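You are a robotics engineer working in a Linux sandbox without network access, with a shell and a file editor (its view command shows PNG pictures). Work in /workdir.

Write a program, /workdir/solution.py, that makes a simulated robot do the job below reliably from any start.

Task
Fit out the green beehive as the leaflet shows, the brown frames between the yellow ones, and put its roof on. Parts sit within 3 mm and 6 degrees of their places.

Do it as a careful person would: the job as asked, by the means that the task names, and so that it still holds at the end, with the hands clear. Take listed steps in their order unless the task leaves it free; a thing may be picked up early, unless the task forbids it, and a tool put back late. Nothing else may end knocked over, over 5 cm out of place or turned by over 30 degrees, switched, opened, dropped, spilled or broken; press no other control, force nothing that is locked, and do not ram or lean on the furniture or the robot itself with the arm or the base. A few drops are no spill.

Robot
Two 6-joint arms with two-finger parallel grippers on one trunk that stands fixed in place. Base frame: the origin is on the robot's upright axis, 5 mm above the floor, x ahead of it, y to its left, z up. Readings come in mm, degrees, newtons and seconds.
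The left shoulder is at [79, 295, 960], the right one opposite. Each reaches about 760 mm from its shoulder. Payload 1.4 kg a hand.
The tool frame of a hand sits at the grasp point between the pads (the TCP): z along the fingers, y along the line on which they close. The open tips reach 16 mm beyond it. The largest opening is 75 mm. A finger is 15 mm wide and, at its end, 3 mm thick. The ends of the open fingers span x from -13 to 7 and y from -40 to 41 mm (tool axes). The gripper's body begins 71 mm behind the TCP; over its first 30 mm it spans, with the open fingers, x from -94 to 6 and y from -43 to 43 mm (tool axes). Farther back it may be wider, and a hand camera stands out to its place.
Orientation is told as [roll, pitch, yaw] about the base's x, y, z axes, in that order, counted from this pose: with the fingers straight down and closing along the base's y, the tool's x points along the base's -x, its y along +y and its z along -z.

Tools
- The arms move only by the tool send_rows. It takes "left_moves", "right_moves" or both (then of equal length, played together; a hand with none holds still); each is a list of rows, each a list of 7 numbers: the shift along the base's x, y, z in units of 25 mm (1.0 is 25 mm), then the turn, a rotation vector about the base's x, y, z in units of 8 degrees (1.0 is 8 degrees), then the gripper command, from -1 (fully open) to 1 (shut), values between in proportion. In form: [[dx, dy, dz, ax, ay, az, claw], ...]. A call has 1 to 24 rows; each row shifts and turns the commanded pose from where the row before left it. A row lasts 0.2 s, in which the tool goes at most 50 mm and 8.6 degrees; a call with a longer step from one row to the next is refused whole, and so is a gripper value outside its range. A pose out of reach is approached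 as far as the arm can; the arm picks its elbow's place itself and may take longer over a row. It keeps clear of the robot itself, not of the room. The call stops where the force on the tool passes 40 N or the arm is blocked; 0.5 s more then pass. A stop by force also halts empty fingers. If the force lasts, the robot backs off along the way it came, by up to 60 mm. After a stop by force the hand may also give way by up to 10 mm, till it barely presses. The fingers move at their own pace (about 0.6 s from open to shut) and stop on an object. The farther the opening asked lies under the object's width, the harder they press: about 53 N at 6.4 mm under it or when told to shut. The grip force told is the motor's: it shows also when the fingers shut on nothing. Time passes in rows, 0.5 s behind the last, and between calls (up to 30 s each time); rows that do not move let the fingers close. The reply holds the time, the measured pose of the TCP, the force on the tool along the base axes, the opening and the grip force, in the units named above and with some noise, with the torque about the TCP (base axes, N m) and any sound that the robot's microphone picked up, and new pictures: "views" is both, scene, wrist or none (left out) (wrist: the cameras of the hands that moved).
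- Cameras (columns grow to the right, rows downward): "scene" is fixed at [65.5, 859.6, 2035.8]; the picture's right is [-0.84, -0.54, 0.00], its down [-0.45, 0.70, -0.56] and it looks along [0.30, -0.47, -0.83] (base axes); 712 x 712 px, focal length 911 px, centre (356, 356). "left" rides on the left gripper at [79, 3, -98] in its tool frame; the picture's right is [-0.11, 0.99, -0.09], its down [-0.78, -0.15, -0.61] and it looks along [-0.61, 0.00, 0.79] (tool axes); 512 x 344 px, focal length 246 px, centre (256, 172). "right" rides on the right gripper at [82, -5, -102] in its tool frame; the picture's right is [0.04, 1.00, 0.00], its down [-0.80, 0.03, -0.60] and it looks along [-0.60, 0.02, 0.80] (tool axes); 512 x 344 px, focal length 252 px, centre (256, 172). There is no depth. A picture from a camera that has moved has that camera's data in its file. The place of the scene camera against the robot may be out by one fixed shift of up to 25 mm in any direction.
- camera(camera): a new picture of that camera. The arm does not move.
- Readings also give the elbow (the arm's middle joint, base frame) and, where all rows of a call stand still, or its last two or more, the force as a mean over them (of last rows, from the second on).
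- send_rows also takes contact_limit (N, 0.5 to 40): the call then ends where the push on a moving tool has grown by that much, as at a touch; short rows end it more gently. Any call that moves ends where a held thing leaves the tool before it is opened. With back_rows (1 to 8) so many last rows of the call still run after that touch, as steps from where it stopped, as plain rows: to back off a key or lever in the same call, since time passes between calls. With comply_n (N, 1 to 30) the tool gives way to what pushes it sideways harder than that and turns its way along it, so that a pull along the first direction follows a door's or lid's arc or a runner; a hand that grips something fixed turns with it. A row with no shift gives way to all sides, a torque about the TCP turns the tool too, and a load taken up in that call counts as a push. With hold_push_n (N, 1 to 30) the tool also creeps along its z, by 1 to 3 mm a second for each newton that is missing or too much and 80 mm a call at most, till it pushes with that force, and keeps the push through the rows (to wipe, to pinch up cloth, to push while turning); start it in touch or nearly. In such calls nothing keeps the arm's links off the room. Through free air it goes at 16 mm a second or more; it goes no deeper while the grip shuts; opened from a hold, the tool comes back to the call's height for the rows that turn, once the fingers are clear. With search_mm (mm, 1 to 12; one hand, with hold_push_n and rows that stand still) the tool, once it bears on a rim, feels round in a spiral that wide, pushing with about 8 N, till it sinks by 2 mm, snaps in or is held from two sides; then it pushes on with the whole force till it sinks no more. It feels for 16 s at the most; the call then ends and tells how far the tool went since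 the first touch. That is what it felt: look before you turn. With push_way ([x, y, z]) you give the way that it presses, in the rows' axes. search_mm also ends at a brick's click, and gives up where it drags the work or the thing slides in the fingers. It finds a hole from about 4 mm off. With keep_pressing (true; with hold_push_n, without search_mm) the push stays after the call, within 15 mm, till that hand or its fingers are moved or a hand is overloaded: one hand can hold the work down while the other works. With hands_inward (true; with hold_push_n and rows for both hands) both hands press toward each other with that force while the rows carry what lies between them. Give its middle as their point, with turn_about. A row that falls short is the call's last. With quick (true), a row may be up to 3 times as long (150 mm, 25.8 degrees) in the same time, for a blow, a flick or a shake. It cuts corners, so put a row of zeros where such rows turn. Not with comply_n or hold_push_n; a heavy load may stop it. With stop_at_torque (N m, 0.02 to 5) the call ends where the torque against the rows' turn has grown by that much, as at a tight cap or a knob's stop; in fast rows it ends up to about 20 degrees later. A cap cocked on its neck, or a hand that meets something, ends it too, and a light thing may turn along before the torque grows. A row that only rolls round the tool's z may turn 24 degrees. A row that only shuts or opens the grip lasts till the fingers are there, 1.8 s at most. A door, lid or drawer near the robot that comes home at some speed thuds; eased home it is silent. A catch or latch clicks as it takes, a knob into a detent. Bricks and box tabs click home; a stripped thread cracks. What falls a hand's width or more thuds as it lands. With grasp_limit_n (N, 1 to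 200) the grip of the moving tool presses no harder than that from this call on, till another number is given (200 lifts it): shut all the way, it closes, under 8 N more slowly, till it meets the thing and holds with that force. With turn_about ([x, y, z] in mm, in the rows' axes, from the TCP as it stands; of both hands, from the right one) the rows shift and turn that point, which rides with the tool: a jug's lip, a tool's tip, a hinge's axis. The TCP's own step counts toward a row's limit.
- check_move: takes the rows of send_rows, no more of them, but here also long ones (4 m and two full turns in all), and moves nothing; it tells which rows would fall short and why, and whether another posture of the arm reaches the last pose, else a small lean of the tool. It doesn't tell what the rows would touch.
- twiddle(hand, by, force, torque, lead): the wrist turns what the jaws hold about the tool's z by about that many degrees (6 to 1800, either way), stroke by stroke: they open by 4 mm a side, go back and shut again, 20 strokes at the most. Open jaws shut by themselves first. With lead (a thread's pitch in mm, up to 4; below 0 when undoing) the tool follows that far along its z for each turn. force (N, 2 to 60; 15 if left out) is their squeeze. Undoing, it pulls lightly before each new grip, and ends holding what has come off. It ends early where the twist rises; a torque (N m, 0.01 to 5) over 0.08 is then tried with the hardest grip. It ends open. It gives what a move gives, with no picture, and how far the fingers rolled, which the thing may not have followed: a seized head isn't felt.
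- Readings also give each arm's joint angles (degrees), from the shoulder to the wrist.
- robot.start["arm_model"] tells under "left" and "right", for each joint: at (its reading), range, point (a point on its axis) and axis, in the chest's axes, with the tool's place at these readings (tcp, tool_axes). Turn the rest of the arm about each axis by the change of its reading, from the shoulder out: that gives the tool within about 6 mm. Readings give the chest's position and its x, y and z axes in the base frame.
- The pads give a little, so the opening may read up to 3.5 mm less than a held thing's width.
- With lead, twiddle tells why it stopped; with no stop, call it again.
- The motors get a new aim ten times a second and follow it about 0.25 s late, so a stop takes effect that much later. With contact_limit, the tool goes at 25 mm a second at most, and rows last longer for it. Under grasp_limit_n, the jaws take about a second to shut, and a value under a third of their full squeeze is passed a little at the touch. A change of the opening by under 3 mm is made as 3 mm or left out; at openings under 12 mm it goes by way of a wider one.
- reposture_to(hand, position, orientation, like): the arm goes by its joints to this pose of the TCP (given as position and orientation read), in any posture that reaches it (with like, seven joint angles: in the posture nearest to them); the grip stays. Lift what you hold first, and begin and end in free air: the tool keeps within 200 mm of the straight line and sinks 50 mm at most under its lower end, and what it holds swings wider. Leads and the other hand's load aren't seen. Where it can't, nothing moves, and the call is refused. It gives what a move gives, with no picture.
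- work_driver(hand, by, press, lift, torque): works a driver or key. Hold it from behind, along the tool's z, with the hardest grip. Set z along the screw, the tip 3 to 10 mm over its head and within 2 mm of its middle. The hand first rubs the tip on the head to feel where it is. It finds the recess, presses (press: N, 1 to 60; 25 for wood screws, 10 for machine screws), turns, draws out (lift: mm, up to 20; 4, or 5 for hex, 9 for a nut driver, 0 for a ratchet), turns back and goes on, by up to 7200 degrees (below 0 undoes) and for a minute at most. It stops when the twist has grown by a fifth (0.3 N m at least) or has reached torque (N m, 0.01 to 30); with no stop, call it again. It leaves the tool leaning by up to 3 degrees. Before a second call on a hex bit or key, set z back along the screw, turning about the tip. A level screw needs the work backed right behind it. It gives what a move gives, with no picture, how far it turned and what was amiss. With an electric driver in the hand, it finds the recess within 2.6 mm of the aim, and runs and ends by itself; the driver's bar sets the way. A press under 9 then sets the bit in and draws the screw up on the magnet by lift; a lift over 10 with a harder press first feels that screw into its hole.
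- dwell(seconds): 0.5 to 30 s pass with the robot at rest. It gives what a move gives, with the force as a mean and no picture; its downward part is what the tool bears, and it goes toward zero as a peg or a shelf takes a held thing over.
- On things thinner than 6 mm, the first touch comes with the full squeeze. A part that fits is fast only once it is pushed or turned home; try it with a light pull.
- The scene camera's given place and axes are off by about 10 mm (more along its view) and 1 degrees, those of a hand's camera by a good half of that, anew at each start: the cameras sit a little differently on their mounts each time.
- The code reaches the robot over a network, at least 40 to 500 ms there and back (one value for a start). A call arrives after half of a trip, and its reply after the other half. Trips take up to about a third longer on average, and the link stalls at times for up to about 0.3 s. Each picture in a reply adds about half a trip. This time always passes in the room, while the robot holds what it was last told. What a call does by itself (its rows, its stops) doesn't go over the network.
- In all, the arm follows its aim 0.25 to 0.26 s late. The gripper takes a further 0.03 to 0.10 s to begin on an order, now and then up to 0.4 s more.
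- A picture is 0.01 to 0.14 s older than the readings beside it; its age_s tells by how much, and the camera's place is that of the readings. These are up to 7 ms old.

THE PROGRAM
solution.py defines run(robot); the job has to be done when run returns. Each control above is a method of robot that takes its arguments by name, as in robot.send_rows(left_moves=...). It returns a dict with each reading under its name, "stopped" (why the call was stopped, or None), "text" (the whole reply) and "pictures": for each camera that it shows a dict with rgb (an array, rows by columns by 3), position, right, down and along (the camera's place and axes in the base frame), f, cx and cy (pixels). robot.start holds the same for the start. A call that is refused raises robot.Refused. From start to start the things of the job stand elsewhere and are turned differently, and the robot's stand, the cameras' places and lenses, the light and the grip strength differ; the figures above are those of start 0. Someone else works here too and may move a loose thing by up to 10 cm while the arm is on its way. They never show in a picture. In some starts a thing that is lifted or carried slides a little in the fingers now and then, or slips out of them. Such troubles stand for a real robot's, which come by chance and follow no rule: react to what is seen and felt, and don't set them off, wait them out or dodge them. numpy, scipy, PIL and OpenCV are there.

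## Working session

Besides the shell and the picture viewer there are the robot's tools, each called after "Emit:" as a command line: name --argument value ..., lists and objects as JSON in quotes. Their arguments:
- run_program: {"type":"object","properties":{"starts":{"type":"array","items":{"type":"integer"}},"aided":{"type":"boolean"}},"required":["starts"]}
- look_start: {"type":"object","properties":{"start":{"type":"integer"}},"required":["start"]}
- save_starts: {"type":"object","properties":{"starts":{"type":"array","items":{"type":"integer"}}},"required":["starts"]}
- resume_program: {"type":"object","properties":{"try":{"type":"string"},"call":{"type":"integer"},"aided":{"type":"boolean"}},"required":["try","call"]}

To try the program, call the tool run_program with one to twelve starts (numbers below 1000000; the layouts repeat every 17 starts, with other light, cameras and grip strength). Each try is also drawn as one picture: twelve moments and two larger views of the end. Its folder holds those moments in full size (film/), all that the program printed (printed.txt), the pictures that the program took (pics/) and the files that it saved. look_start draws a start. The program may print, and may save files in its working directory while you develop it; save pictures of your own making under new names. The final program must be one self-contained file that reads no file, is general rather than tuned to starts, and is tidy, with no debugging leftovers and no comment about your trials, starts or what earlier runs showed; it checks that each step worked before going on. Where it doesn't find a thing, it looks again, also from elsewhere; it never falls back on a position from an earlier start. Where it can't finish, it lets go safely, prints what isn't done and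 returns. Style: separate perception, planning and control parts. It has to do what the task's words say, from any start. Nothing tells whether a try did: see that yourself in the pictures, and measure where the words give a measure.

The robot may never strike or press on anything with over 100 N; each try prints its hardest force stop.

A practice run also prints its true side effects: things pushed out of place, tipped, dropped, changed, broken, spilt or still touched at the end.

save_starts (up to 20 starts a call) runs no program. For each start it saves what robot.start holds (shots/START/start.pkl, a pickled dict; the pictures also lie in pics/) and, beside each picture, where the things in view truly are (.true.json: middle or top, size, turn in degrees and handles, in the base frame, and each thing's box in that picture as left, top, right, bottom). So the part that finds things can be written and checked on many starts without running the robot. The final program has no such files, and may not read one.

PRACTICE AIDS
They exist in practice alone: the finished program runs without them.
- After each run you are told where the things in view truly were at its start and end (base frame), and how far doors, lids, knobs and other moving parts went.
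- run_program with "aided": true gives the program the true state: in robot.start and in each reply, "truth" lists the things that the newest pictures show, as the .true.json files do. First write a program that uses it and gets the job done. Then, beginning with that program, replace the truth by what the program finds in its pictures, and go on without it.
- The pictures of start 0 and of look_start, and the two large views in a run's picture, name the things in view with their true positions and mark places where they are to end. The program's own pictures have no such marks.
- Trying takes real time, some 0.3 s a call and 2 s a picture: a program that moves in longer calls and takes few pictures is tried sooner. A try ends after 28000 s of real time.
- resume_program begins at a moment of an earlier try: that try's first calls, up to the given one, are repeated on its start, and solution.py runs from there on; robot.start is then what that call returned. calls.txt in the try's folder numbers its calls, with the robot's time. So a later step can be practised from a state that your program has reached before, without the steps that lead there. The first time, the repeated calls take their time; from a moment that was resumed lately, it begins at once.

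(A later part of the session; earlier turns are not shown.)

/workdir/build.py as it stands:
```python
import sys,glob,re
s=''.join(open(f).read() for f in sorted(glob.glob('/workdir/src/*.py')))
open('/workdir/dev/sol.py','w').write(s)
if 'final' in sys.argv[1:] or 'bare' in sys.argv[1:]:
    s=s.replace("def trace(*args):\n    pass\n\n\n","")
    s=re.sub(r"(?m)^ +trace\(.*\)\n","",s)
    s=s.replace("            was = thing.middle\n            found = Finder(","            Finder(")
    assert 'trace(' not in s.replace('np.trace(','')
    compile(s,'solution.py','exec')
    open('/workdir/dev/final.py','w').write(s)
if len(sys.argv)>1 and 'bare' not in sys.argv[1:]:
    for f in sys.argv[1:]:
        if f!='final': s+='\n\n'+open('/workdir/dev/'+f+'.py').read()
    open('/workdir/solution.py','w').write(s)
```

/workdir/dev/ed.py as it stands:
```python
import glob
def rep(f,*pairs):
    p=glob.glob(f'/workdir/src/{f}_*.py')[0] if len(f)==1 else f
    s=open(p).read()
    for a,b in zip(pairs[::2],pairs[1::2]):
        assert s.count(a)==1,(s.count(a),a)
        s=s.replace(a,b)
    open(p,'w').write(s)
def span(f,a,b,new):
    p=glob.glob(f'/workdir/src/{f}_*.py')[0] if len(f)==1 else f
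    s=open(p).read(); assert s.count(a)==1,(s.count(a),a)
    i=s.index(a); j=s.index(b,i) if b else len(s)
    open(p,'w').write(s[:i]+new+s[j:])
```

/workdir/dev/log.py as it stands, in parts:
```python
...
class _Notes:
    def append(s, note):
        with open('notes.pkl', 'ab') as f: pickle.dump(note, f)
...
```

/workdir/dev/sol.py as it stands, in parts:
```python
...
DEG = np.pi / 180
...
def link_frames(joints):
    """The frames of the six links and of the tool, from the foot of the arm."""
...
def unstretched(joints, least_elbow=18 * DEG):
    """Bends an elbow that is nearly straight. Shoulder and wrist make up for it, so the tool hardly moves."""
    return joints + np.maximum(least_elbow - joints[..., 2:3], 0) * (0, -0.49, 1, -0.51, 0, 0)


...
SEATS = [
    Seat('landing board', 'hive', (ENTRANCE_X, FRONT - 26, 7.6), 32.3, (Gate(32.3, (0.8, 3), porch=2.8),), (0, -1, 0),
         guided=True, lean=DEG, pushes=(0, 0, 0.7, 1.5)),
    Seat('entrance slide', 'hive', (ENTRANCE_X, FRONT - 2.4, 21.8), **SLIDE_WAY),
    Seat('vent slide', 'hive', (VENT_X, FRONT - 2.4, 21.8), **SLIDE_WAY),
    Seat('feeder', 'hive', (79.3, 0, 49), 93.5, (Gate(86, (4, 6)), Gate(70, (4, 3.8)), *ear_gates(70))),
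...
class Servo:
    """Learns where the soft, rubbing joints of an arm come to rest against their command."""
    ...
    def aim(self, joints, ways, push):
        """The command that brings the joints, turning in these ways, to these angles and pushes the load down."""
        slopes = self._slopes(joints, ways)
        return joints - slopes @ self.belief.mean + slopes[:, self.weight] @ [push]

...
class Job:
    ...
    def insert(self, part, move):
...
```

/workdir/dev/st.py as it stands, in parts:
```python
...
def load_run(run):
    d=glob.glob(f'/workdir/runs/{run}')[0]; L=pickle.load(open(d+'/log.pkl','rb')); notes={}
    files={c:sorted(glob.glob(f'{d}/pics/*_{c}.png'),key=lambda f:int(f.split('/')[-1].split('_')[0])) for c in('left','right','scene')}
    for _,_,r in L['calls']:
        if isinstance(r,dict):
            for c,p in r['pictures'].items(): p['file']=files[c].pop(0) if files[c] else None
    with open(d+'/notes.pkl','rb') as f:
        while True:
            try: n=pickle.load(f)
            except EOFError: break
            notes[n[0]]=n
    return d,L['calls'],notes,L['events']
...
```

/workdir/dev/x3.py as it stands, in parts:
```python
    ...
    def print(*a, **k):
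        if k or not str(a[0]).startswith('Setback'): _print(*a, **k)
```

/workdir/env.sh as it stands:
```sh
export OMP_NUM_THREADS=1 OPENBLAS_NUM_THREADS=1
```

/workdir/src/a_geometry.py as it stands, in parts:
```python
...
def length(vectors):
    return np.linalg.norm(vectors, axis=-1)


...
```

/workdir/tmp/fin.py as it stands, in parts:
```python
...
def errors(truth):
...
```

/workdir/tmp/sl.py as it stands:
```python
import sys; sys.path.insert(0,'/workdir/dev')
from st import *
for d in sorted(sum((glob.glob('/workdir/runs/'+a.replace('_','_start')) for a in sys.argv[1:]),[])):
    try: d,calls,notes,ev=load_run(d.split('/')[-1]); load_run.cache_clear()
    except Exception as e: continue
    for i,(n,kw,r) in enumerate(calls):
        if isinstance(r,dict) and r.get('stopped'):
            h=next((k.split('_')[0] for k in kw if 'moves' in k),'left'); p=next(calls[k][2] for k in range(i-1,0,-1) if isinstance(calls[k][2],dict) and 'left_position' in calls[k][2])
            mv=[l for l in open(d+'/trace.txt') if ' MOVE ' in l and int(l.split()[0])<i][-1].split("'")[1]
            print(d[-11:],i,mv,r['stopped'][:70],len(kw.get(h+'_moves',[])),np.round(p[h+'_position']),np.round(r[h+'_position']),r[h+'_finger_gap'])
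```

View /workdir/tmp/a.png

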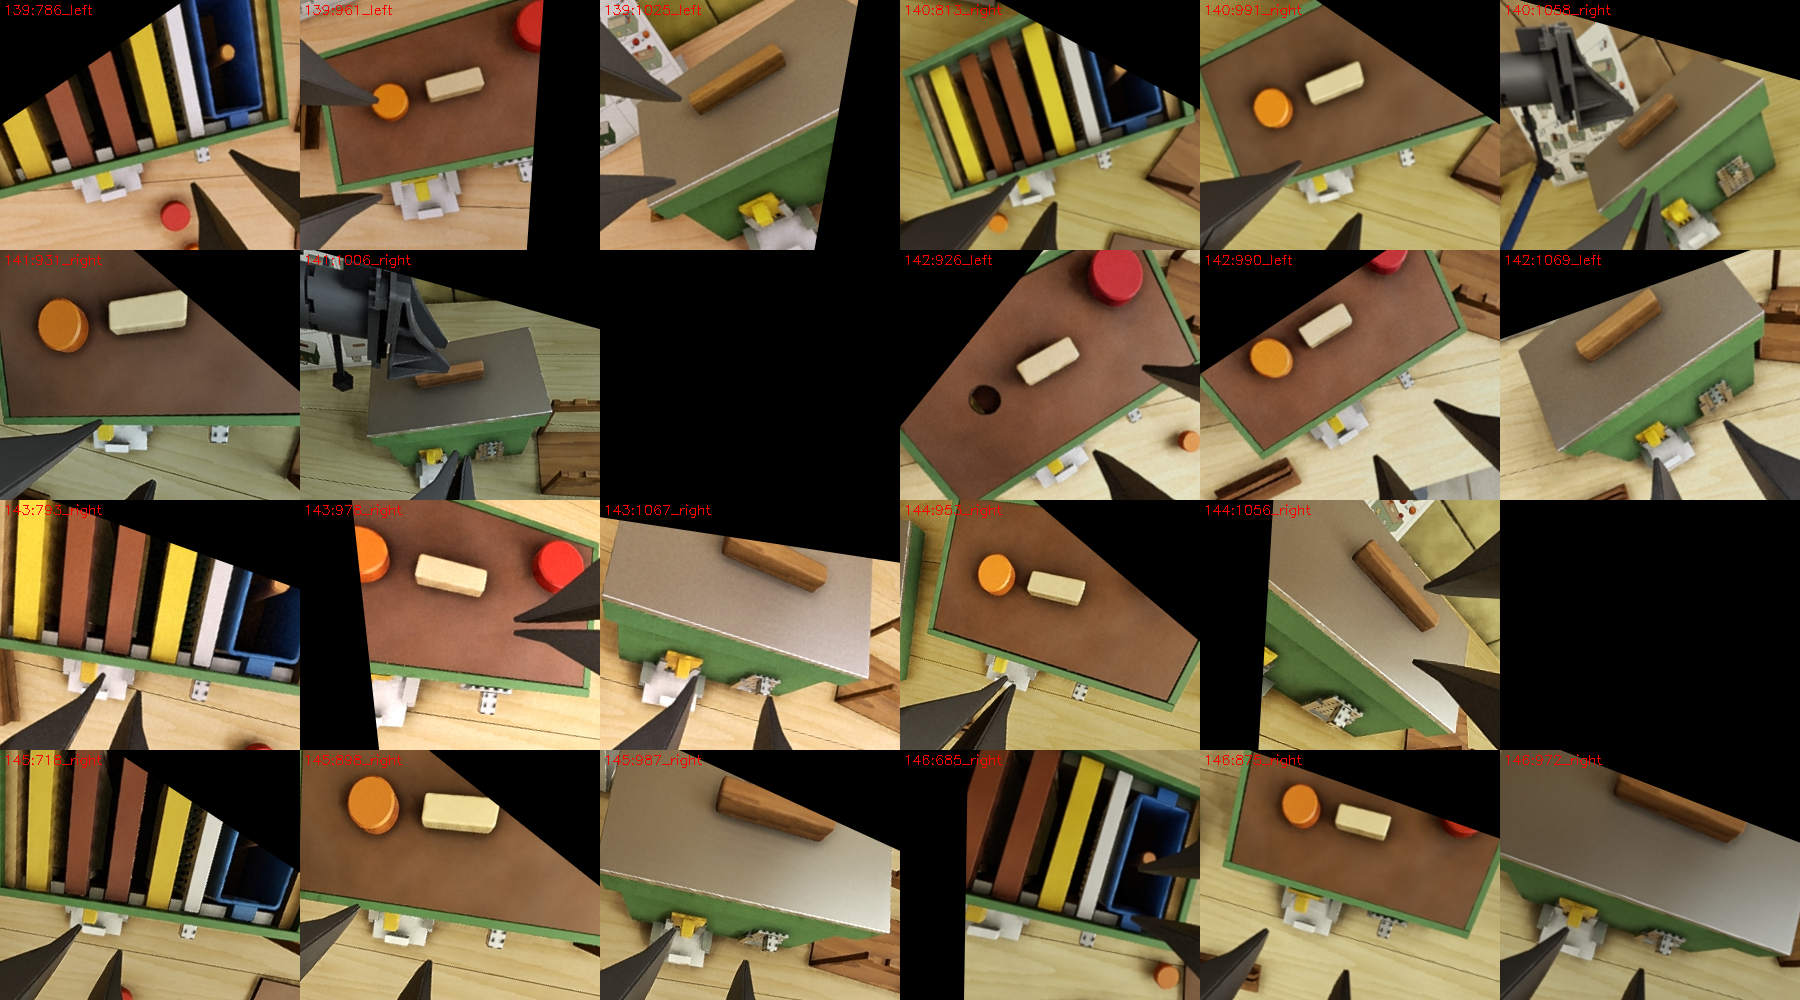

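```bash
cd /workdir; . ./env.sh; python build.py log tr; cp -r src bak/src_v14; timeout 400 python dev/mock.py 3 2>&1 | tail -3; python - <<'E'
import sys; sys.path.insert(0,'/workdir/dev')
from sol import *
np.set_printoptions(precision=1,suppress=True)
s=Servo()
for el in (13.76,16,20,24,30,45):
    j=np.array([-23,75,el,40,-8,0])*DEG; out=[]
    for d in (-4,4):
        s.belief.mean[s.drift]=(d,0,0,0,0,0)
        a=unstretched(s.aim(j,np.zeros(6),0))
        out.append(((link_frames(a)[6]-link_frames(j)[6])[:3,3],round(a[2]/DEG)))
    print(el,out)
E
```

```text
    vent slide hand 6.5
    honey frame hand 12.3
3 calls 404 pics 324 open 0 72
13.76 [(array([0.8, 1.4, 1.3]), 18), (array([-1.2, -1.2,  2.9]), 20)]
16 [(array([0.9, 1.3, 1.4]), 18), (array([-1.7, -1. ,  2.7]), 22)]
20 [(array([1.5, 1.1, 1.5]), 18), (array([-2.4, -0.7,  2.4]), 26)]
24 [(array([2.8, 0.5, 1.8]), 18), (array([-3.3, -0.3,  2.1]), 30)]
30 [(array([ 4.1, -0. ,  1.9]), 24), (array([-3.9, -0. ,  1.9]), 36)]
45 [(array([ 4.8, -0.3,  1.7]), 42), (array([-3.2, -0.4,  1.7]), 48)]
```

Emit:
run_program --starts '[148,151,152,153,154,155,156,157,158,159,160,161]' --aided true

```text
start 148: the program ran to its end; ended at 1694 s after 983 calls; force stops 0; side effects: none; picture: runs/028_start148/film.png
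truly, at the start (base frame, mm): hive box middle [522.0, 79.0, 816.0], turned -73.0 degrees; honey frame middle [593.0, -148.0, 817.0], turned 111.0 degrees; brood frame middle [607.0, -185.0, 817.0], turned 111.0 degrees; brood frame middle [650.0, -296.0, 817.0], turned -69.0 degrees; honey frame middle [635.0, -259.0, 817.0], turned -69.0 degrees; queen excluder middle [621.0, -222.0, 811.0], turned 111.0 degrees; syrup feeder middle [384.0, 273.0, 785.0], turned 72.0 degrees; cork float middle [535.0, 312.0, 781.0], turned 81.0 degrees; crown board middle [412.0, -230.0, 754.0], turned -77.0 degrees; cell plug middle [306.0, 15.0, 754.0], turned -87.0 degrees; feed bung middle [312.0, -90.0, 754.0], turned -116.0 degrees; hive roof middle [432.0, 514.0, 773.0], turned 17.0 degrees; entrance slide middle [284.0, 216.0, 778.0], turned -79.0 degrees; vent slide middle [273.0, 278.0, 778.0], turned -79.0 degrees; landing board middle [329.0, 104.0, 752.0], turned -85.0 degrees; slide holder middle [284.0, 248.0, 755.0], turned -79.0 degrees
truly, at the end (base frame, mm): hive box middle [522.0, 79.0, 816.0], turned -73.0 degrees; hive roof middle [538.0, 84.0, 910.0], turned -73.0 degrees; entrance slide middle [440.0, 109.0, 795.0], turned -73.0 degrees; vent slide middle [472.0, 4.0, 795.0], turned -73.0 degrees; landing board middle [427.0, 106.0, 761.0], turned -73.0 degrees; slide holder middle [282.0, 247.0, 755.0], turned -81.0 degrees
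calls 984 cpu 212 rss 240

start 151: the program ran to its end; ended at 1670 s after 1062 calls; force stops 0; side effects: none; picture: runs/028_start151/film.png
truly, at the start (base frame, mm): hive box middle [521.0, -52.0, 797.0], turned -143.0 degrees; honey frame middle [472.0, -329.0, 798.0], turned 80.0 degrees; brood frame middle [454.0, -434.0, 798.0], turned 80.0 degrees; brood frame middle [478.0, -294.0, 798.0], turned 80.0 degrees; honey frame middle [460.0, -399.0, 798.0], turned 80.0 degrees; queen excluder middle [466.0, -364.0, 793.0], turned 80.0 degrees; syrup feeder middle [694.0, 21.0, 769.0], turned -141.0 degrees; cork float middle [593.0, 129.0, 766.0], turned -105.0 degrees; crown board middle [269.0, -345.0, 742.0], turned -152.0 degrees; cell plug middle [304.0, -177.0, 742.0], turned -106.0 degrees; feed bung middle [335.0, -70.0, 742.0], turned -133.0 degrees; hive roof middle [719.0, 221.0, 759.0], turned -34.0 degrees; entrance slide middle [477.0, 186.0, 764.0], turned -125.0 degrees; vent slide middle [442.0, 135.0, 764.0], turned -125.0 degrees; landing board middle [378.0, 20.0, 741.0], turned -124.0 degrees; frame rest middle [466.0, -364.0, 785.0], turned -100.0 degrees
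truly, at the end (base frame, mm): hive box middle [522.0, -51.0, 797.0], turned -143.0 degrees; hive roof middle [529.0, -63.0, 881.0], turned -143.0 degrees; entrance slide middle [521.0, 26.0, 778.0], turned -143.0 degrees; vent slide middle [443.0, -33.0, 778.0], turned -143.0 degrees; landing board middle [514.0, 36.0, 748.0], turned -143.0 degrees; frame rest middle [466.0, -364.0, 785.0], turned -100.0 degrees
calls 1063 cpu 277 rss 236

start 152: the program ran to its end; ended at 1821 s after 985 calls; force stops 0; side effects: none; picture: runs/028_start152/film.png
truly, at the start (base frame, mm): hive box middle [523.0, 147.0, 817.0], turned -63.0 degrees; honey frame middle [696.0, -106.0, 818.0], turned 83.0 degrees; brood frame middle [708.0, 0.0, 818.0], turned 83.0 degrees; brood frame middle [704.0, -35.0, 818.0], turned 83.0 degrees; honey frame middle [692.0, -141.0, 818.0], turned 83.0 degrees; queen excluder middle [700.0, -70.0, 813.0], turned 83.0 degrees; syrup feeder middle [529.0, 362.0, 789.0], turned -87.0 degrees; cork float middle [370.0, 393.0, 785.0], turned -89.0 degrees; crown board middle [488.0, -131.0, 762.0], turned -65.0 degrees; cell plug middle [369.0, 50.0, 762.0], turned -85.0 degrees; feed bung middle [389.0, -2.0, 762.0], turned -32.0 degrees; hive roof middle [413.0, 567.0, 779.0], turned 18.0 degrees; entrance slide middle [318.0, 237.0, 784.0], turned -84.0 degrees; vent slide middle [312.0, 295.0, 784.0], turned -84.0 degrees; landing board middle [365.0, 127.0, 760.0], turned -64.0 degrees; slide holder middle [320.0, 266.0, 763.0], turned -84.0 degrees
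truly, at the end (base frame, mm): hive box middle [522.0, 147.0, 817.0], turned -63.0 degrees; hive roof middle [535.0, 154.0, 902.0], turned -63.0 degrees; entrance slide middle [445.0, 161.0, 798.0], turned -63.0 degrees; vent slide middle [489.0, 73.0, 798.0], turned -63.0 degrees; landing board middle [434.0, 156.0, 768.0], turned -63.0 degrees; slide holder middle [320.0, 267.0, 763.0], turned -83.0 degrees
calls 986 cpu 238 rss 236

start 153: the program ran to its end; ended at 1667 s after 963 calls; force stops 0; side effects: none; picture: runs/028_start153/film.png
truly, at the start (base frame, mm): hive box middle [517.0, 131.0, 809.0], turned -81.0 degrees; honey frame middle [744.0, -174.0, 810.0], turned -49.0 degrees; brood frame middle [667.0, -84.0, 810.0], turned 131.0 degrees; brood frame middle [693.0, -114.0, 810.0], turned -49.0 degrees; honey frame middle [770.0, -204.0, 810.0], turned -49.0 degrees; queen excluder middle [719.0, -144.0, 805.0], turned 131.0 degrees; syrup feeder middle [315.0, 261.0, 778.0], turned -166.0 degrees; cork float middle [387.0, 362.0, 774.0], turned -70.0 degrees; crown board middle [502.0, -210.0, 748.0], turned -85.0 degrees; cell plug middle [358.0, 66.0, 748.0], turned -65.0 degrees; feed bung middle [371.0, 12.0, 748.0], turned -106.0 degrees; hive roof middle [384.0, 508.0, 767.0], turned 0.0 degrees; entrance slide middle [567.0, 350.0, 772.0], turned -8.0 degrees; vent slide middle [511.0, 360.0, 772.0], turned 152.0 degrees; landing board middle [340.0, 141.0, 746.0], turned -91.0 degrees; slide holder middle [538.0, 360.0, 750.0], turned -8.0 degrees
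truly, at the end (base frame, mm): hive box middle [517.0, 131.0, 809.0], turned -81.0 degrees; hive roof middle [533.0, 133.0, 903.0], turned -81.0 degrees; entrance slide middle [441.0, 171.0, 788.0], turned -81.0 degrees; vent slide middle [457.0, 64.0, 788.0], turned -81.0 degrees; landing board middle [427.0, 170.0, 755.0], turned -81.0 degrees; slide holder middle [539.0, 362.0, 750.0], turned -10.0 degrees
Setback: the excluder is not where it was.
calls 964 cpu 222 rss 236

start 154: the program ran to its end; ended at 1842 s after 1065 calls; force stops 0; side effects: none; picture: runs/028_start154/film.png
truly, at the start (base frame, mm): hive box middle [589.0, -38.0, 813.0], turned -102.0 degrees; honey frame middle [535.0, -336.0, 814.0], turned 108.0 degrees; brood frame middle [499.0, -223.0, 814.0], turned -73.0 degrees; brood frame middle [511.0, -261.0, 814.0], turned 108.0 degrees; honey frame middle [547.0, -373.0, 814.0], turned 108.0 degrees; queen excluder middle [523.0, -298.0, 808.0], turned 108.0 degrees; syrup feeder middle [612.0, 168.0, 782.0], turned -88.0 degrees; cork float middle [459.0, 168.0, 778.0], turned -104.0 degrees; crown board middle [325.0, -347.0, 752.0], turned -107.0 degrees; cell plug middle [418.0, -129.0, 752.0], turned -93.0 degrees; feed bung middle [351.0, -11.0, 752.0], turned -99.0 degrees; hive roof middle [575.0, 321.0, 771.0], turned -5.0 degrees; entrance slide middle [344.0, 95.0, 775.0], turned -99.0 degrees; vent slide middle [353.0, 157.0, 775.0], turned -99.0 degrees; landing board middle [419.0, 33.0, 750.0], turned -128.0 degrees; frame rest middle [523.0, -298.0, 799.0], turned -72.0 degrees
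truly, at the end (base frame, mm): hive box middle [561.0, -26.0, 813.0], turned -117.0 degrees; hive roof middle [575.0, -34.0, 906.0], turned -117.0 degrees; entrance slide middle [522.0, 51.0, 792.0], turned -117.0 degrees; vent slide middle [473.0, -45.0, 792.0], turned -117.0 degrees; landing board middle [510.0, 58.0, 758.0], turned -117.0 degrees; frame rest middle [522.0, -298.0, 799.0], turned -72.0 degrees; slide holder middle [351.0, 126.0, 752.0], turned -96.0 degrees
calls 1066 cpu 304 rss 237

start 155: the program ran to its end; ended at 1952 s after 1034 calls; force stops 0; side effects: none; picture: runs/028_start155/film.png
truly, at the start (base frame, mm): hive box middle [528.0, -132.0, 810.0], turned -101.0 degrees; honey frame middle [475.0, -373.0, 812.0], turned 80.0 degrees; brood frame middle [483.0, -332.0, 812.0], turned 80.0 degrees; brood frame middle [454.0, -494.0, 812.0], turned 80.0 degrees; honey frame middle [461.0, -453.0, 812.0], turned 80.0 degrees; queen excluder middle [468.0, -413.0, 806.0], turned 80.0 degrees; syrup feeder middle [384.0, 155.0, 779.0], turned 156.0 degrees; cork float middle [473.0, 120.0, 774.0], turned -98.0 degrees; crown board middle [291.0, -411.0, 747.0], turned -95.0 degrees; cell plug middle [326.0, -230.0, 747.0], turned -131.0 degrees; feed bung middle [366.0, -142.0, 747.0], turned -109.0 degrees; hive roof middle [627.0, 247.0, 767.0], turned -14.0 degrees; vent slide middle [606.0, 90.0, 771.0], turned -36.0 degrees; landing board middle [331.0, -25.0, 745.0], turned -101.0 degrees; frame rest middle [468.0, -413.0, 796.0], turned -100.0 degrees
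truly, at the end (base frame, mm): hive box middle [528.0, -132.0, 810.0], turned -101.0 degrees; hive roof middle [544.0, -135.0, 908.0], turned 79.0 degrees; entrance slide middle [467.0, -65.0, 789.0], turned -101.0 degrees; vent slide middle [446.0, -177.0, 789.0], turned -101.0 degrees; landing board middle [453.0, -63.0, 754.0], turned -101.0 degrees; frame rest middle [468.0, -413.0, 796.0], turned -100.0 degrees
Setback: the right arm does not reach.
Setback: the roof is not where it was.
calls 1035 cpu 246 rss 240

start 156: the program ran to its end; ended at 1773 s after 974 calls; force stops 0; side effects: none; picture: runs/028_start156/film.png
truly, at the start (base frame, mm): hive box middle [561.0, 63.0, 803.0], turned -90.0 degrees; honey frame middle [558.0, -193.0, 805.0], turned 81.0 degrees; brood frame middle [552.0, -231.0, 805.0], turned 81.0 degrees; brood frame middle [534.0, -346.0, 805.0], turned -99.0 degrees; honey frame middle [540.0, -307.0, 805.0], turned -99.0 degrees; queen excluder middle [546.0, -269.0, 799.0], turned 81.0 degrees; syrup feeder middle [419.0, 238.0, 773.0], turned 137.0 degrees; cork float middle [304.0, 218.0, 769.0], turned -167.0 degrees; crown board middle [371.0, -301.0, 744.0], turned -87.0 degrees; cell plug middle [321.0, -5.0, 743.0], turned -85.0 degrees; feed bung middle [383.0, 23.0, 743.0], turned -98.0 degrees; hive roof middle [431.0, 420.0, 762.0], turned 5.0 degrees; entrance slide middle [525.0, 301.0, 767.0], turned -20.0 degrees; vent slide middle [590.0, 304.0, 767.0], turned -179.0 degrees; landing board middle [314.0, 86.0, 742.0], turned -98.0 degrees; frame rest middle [546.0, -269.0, 790.0], turned -99.0 degrees
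truly, at the end (base frame, mm): hive box middle [532.0, 76.0, 803.0], turned -77.0 degrees; hive roof middle [547.0, 81.0, 895.0], turned -77.0 degrees; entrance slide middle [454.0, 110.0, 783.0], turned -77.0 degrees; vent slide middle [478.0, 6.0, 783.0], turned -77.0 degrees; landing board middle [441.0, 107.0, 750.0], turned -77.0 degrees; frame rest middle [546.0, -269.0, 790.0], turned -99.0 degrees
calls 975 cpu 237 rss 236

start 157: the program ran to its end; ended at 2034 s after 1171 calls; force stops 0; side effects: none; picture: runs/028_start157/film.png
truly, at the start (base frame, mm): hive box middle [547.0, -77.0, 807.0], turned -69.0 degrees; honey frame middle [466.0, -385.0, 809.0], turned -117.0 degrees; brood frame middle [519.0, -281.0, 809.0], turned -117.0 degrees; brood frame middle [501.0, -316.0, 809.0], turned -117.0 degrees; honey frame middle [449.0, -419.0, 809.0], turned -117.0 degrees; queen excluder middle [484.0, -350.0, 803.0], turned 63.0 degrees; syrup feeder middle [603.0, 197.0, 777.0], turned -119.0 degrees; cork float middle [465.0, 191.0, 773.0], turned -83.0 degrees; crown board middle [302.0, -307.0, 748.0], turned -98.0 degrees; cell plug middle [386.0, -9.0, 747.0], turned -115.0 degrees; feed bung middle [307.0, -59.0, 747.0], turned -85.0 degrees; hive roof middle [568.0, 373.0, 766.0], turned -9.0 degrees; entrance slide middle [345.0, 189.0, 771.0], turned -106.0 degrees; vent slide middle [361.0, 243.0, 771.0], turned -106.0 degrees; landing board middle [412.0, 94.0, 746.0], turned -111.0 degrees; frame rest middle [484.0, -350.0, 794.0], turned -117.0 degrees
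truly, at the end (base frame, mm): hive box middle [548.0, -76.0, 807.0], turned -69.0 degrees; hive roof middle [563.0, -70.0, 899.0], turned -69.0 degrees; entrance slide middle [466.0, -54.0, 787.0], turned -69.0 degrees; vent slide middle [505.0, -153.0, 787.0], turned -69.0 degrees; landing board middle [453.0, -58.0, 754.0], turned -69.0 degrees; frame rest middle [484.0, -350.0, 794.0], turned -117.0 degrees; slide holder middle [360.0, 215.0, 749.0], turned -106.0 degrees
Setback: the float does not sit right.
Setback: the feed bung does not sit right.
calls 1172 cpu 314 rss 241

start 158: the program ran to its end; ended at 1801 s after 1079 calls; force stops 0; side effects: none; picture: runs/028_start158/film.png
truly, at the start (base frame, mm): hive box middle [564.0, -67.0, 805.0], turned -86.0 degrees; honey frame middle [496.0, -277.0, 806.0], turned 86.0 degrees; brood frame middle [498.0, -239.0, 806.0], turned 86.0 degrees; brood frame middle [490.0, -352.0, 806.0], turned 86.0 degrees; honey frame middle [487.0, -389.0, 806.0], turned 86.0 degrees; queen excluder middle [493.0, -314.0, 801.0], turned 86.0 degrees; syrup feeder middle [582.0, 127.0, 776.0], turned -83.0 degrees; cork float middle [454.0, 164.0, 772.0], turned -112.0 degrees; crown board middle [307.0, -350.0, 747.0], turned -111.0 degrees; cell plug middle [294.0, -134.0, 746.0], turned -97.0 degrees; feed bung middle [342.0, -175.0, 746.0], turned -116.0 degrees; hive roof middle [544.0, 320.0, 765.0], turned 3.0 degrees; entrance slide middle [339.0, 117.0, 770.0], turned 105.0 degrees; vent slide middle [355.0, 164.0, 770.0], turned 81.0 degrees; landing board middle [370.0, -16.0, 745.0], turned -65.0 degrees; frame rest middle [493.0, -314.0, 792.0], turned -94.0 degrees
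truly, at the end (base frame, mm): hive box middle [565.0, -67.0, 805.0], turned -86.0 degrees; hive roof middle [580.0, -66.0, 895.0], turned -86.0 degrees; entrance slide middle [495.0, -23.0, 785.0], turned -86.0 degrees; vent slide middle [503.0, -127.0, 785.0], turned -86.0 degrees; landing board middle [482.0, -24.0, 753.0], turned -86.0 degrees; frame rest middle [493.0, -314.0, 792.0], turned -94.0 degrees; slide holder middle [351.0, 146.0, 749.0], turned -100.0 degrees
Setback: the crown board is not where it was.
calls 1080 cpu 260 rss 240

start 159: the program ran to its end; ended at 1808 s after 1152 calls; force stops 0; side effects: none; picture: runs/028_start159/film.png
truly, at the start (base frame, mm): hive box middle [520.0, 150.0, 800.0], turned -59.0 degrees; honey frame middle [669.0, -55.0, 801.0], turned 63.0 degrees; brood frame middle [619.0, -154.0, 801.0], turned -117.0 degrees; brood frame middle [636.0, -121.0, 801.0], turned 63.0 degrees; honey frame middle [686.0, -22.0, 801.0], turned -117.0 degrees; queen excluder middle [653.0, -88.0, 796.0], turned 63.0 degrees; syrup feeder middle [446.0, 363.0, 771.0], turned 79.0 degrees; cork float middle [603.0, 422.0, 767.0], turned 126.0 degrees; crown board middle [469.0, -202.0, 743.0], turned -77.0 degrees; cell plug middle [444.0, -39.0, 742.0], turned -95.0 degrees; feed bung middle [381.0, -13.0, 742.0], turned -130.0 degrees; hive roof middle [442.0, 544.0, 760.0], turned 36.0 degrees; entrance slide middle [341.0, 251.0, 765.0], turned 113.0 degrees; vent slide middle [314.0, 296.0, 765.0], turned -68.0 degrees; landing board middle [348.0, 155.0, 741.0], turned -75.0 degrees; slide holder middle [329.0, 271.0, 744.0], turned -68.0 degrees
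truly, at the end (base frame, mm): hive box middle [520.0, 149.0, 800.0], turned -59.0 degrees; hive roof middle [532.0, 158.0, 888.0], turned -59.0 degrees; entrance slide middle [439.0, 156.0, 781.0], turned -59.0 degrees; vent slide middle [492.0, 69.0, 781.0], turned -59.0 degrees; landing board middle [428.0, 150.0, 749.0], turned -58.0 degrees; slide holder middle [330.0, 271.0, 744.0], turned -66.0 degrees
calls 1153 cpu 367 rss 236

start 160: the program ran to its end; ended at 1644 s after 1015 calls; force stops 0; side effects: none; picture: runs/028_start160/film.png
truly, at the start (base frame, mm): hive box middle [540.0, -38.0, 819.0], turned -97.0 degrees; honey frame middle [525.0, -322.0, 820.0], turned 72.0 degrees; brood frame middle [513.0, -360.0, 820.0], turned 72.0 degrees; brood frame middle [489.0, -436.0, 820.0], turned 72.0 degrees; honey frame middle [476.0, -474.0, 820.0], turned 72.0 degrees; queen excluder middle [501.0, -398.0, 814.0], turned 72.0 degrees; syrup feeder middle [346.0, 140.0, 788.0], turned 176.0 degrees; cork float middle [617.0, 146.0, 783.0], turned 94.0 degrees; crown board middle [304.0, -356.0, 757.0], turned -98.0 degrees; cell plug middle [291.0, -95.0, 757.0], turned -117.0 degrees; feed bung middle [362.0, -182.0, 757.0], turned -62.0 degrees; hive roof middle [513.0, 320.0, 776.0], turned 3.0 degrees; entrance slide middle [423.0, 168.0, 781.0], turned -180.0 degrees; vent slide middle [488.0, 168.0, 781.0], turned -180.0 degrees; landing board middle [338.0, 6.0, 755.0], turned -104.0 degrees; frame rest middle [501.0, -398.0, 805.0], turned -108.0 degrees
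truly, at the end (base frame, mm): hive box middle [539.0, -37.0, 819.0], turned -98.0 degrees; hive roof middle [556.0, -39.0, 914.0], turned -98.0 degrees; entrance slide middle [476.0, 24.0, 798.0], turned -97.0 degrees; vent slide middle [461.0, -86.0, 798.0], turned -98.0 degrees; landing board middle [461.0, 26.0, 763.0], turned -97.0 degrees; frame rest middle [501.0, -398.0, 805.0], turned -108.0 degrees
Setback: the feed bung does not sit right.
calls 1016 cpu 240 rss 240

start 161: the program ran to its end; ended at 1834 s after 990 calls; force stops 0; side effects: none; picture: runs/028_start161/film.png
truly, at the start (base frame, mm): hive box middle [554.0, -62.0, 822.0], turned -106.0 degrees; honey frame middle [515.0, -339.0, 823.0], turned 90.0 degrees; brood frame middle [514.0, -461.0, 823.0], turned -90.0 degrees; brood frame middle [514.0, -421.0, 823.0], turned 90.0 degrees; honey frame middle [515.0, -298.0, 823.0], turned -90.0 degrees; queen excluder middle [515.0, -380.0, 817.0], turned 90.0 degrees; syrup feeder middle [609.0, 127.0, 790.0], turned -96.0 degrees; cork float middle [466.0, 176.0, 786.0], turned -104.0 degrees; crown board middle [334.0, -340.0, 759.0], turned -108.0 degrees; cell plug middle [405.0, -124.0, 758.0], turned -90.0 degrees; feed bung middle [304.0, -101.0, 758.0], turned -98.0 degrees; hive roof middle [609.0, 297.0, 778.0], turned -13.0 degrees; entrance slide middle [362.0, 118.0, 783.0], turned -94.0 degrees; vent slide middle [367.0, 180.0, 783.0], turned -94.0 degrees; landing board middle [386.0, -31.0, 757.0], turned -119.0 degrees; frame rest middle [515.0, -380.0, 808.0], turned -90.0 degrees
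truly, at the end (base frame, mm): hive box middle [554.0, -61.0, 822.0], turned -106.0 degrees; hive roof middle [570.0, -66.0, 919.0], turned -106.0 degrees; entrance slide middle [500.0, 11.0, 800.0], turned -106.0 degrees; vent slide middle [468.0, -98.0, 800.0], turned -106.0 degrees; landing board middle [486.0, 15.0, 765.0], turned -106.0 degrees; frame rest middle [515.0, -380.0, 808.0], turned -90.0 degrees; slide holder middle [367.0, 150.0, 759.0], turned -94.0 degrees
calls 991 cpu 254 rss 236
```

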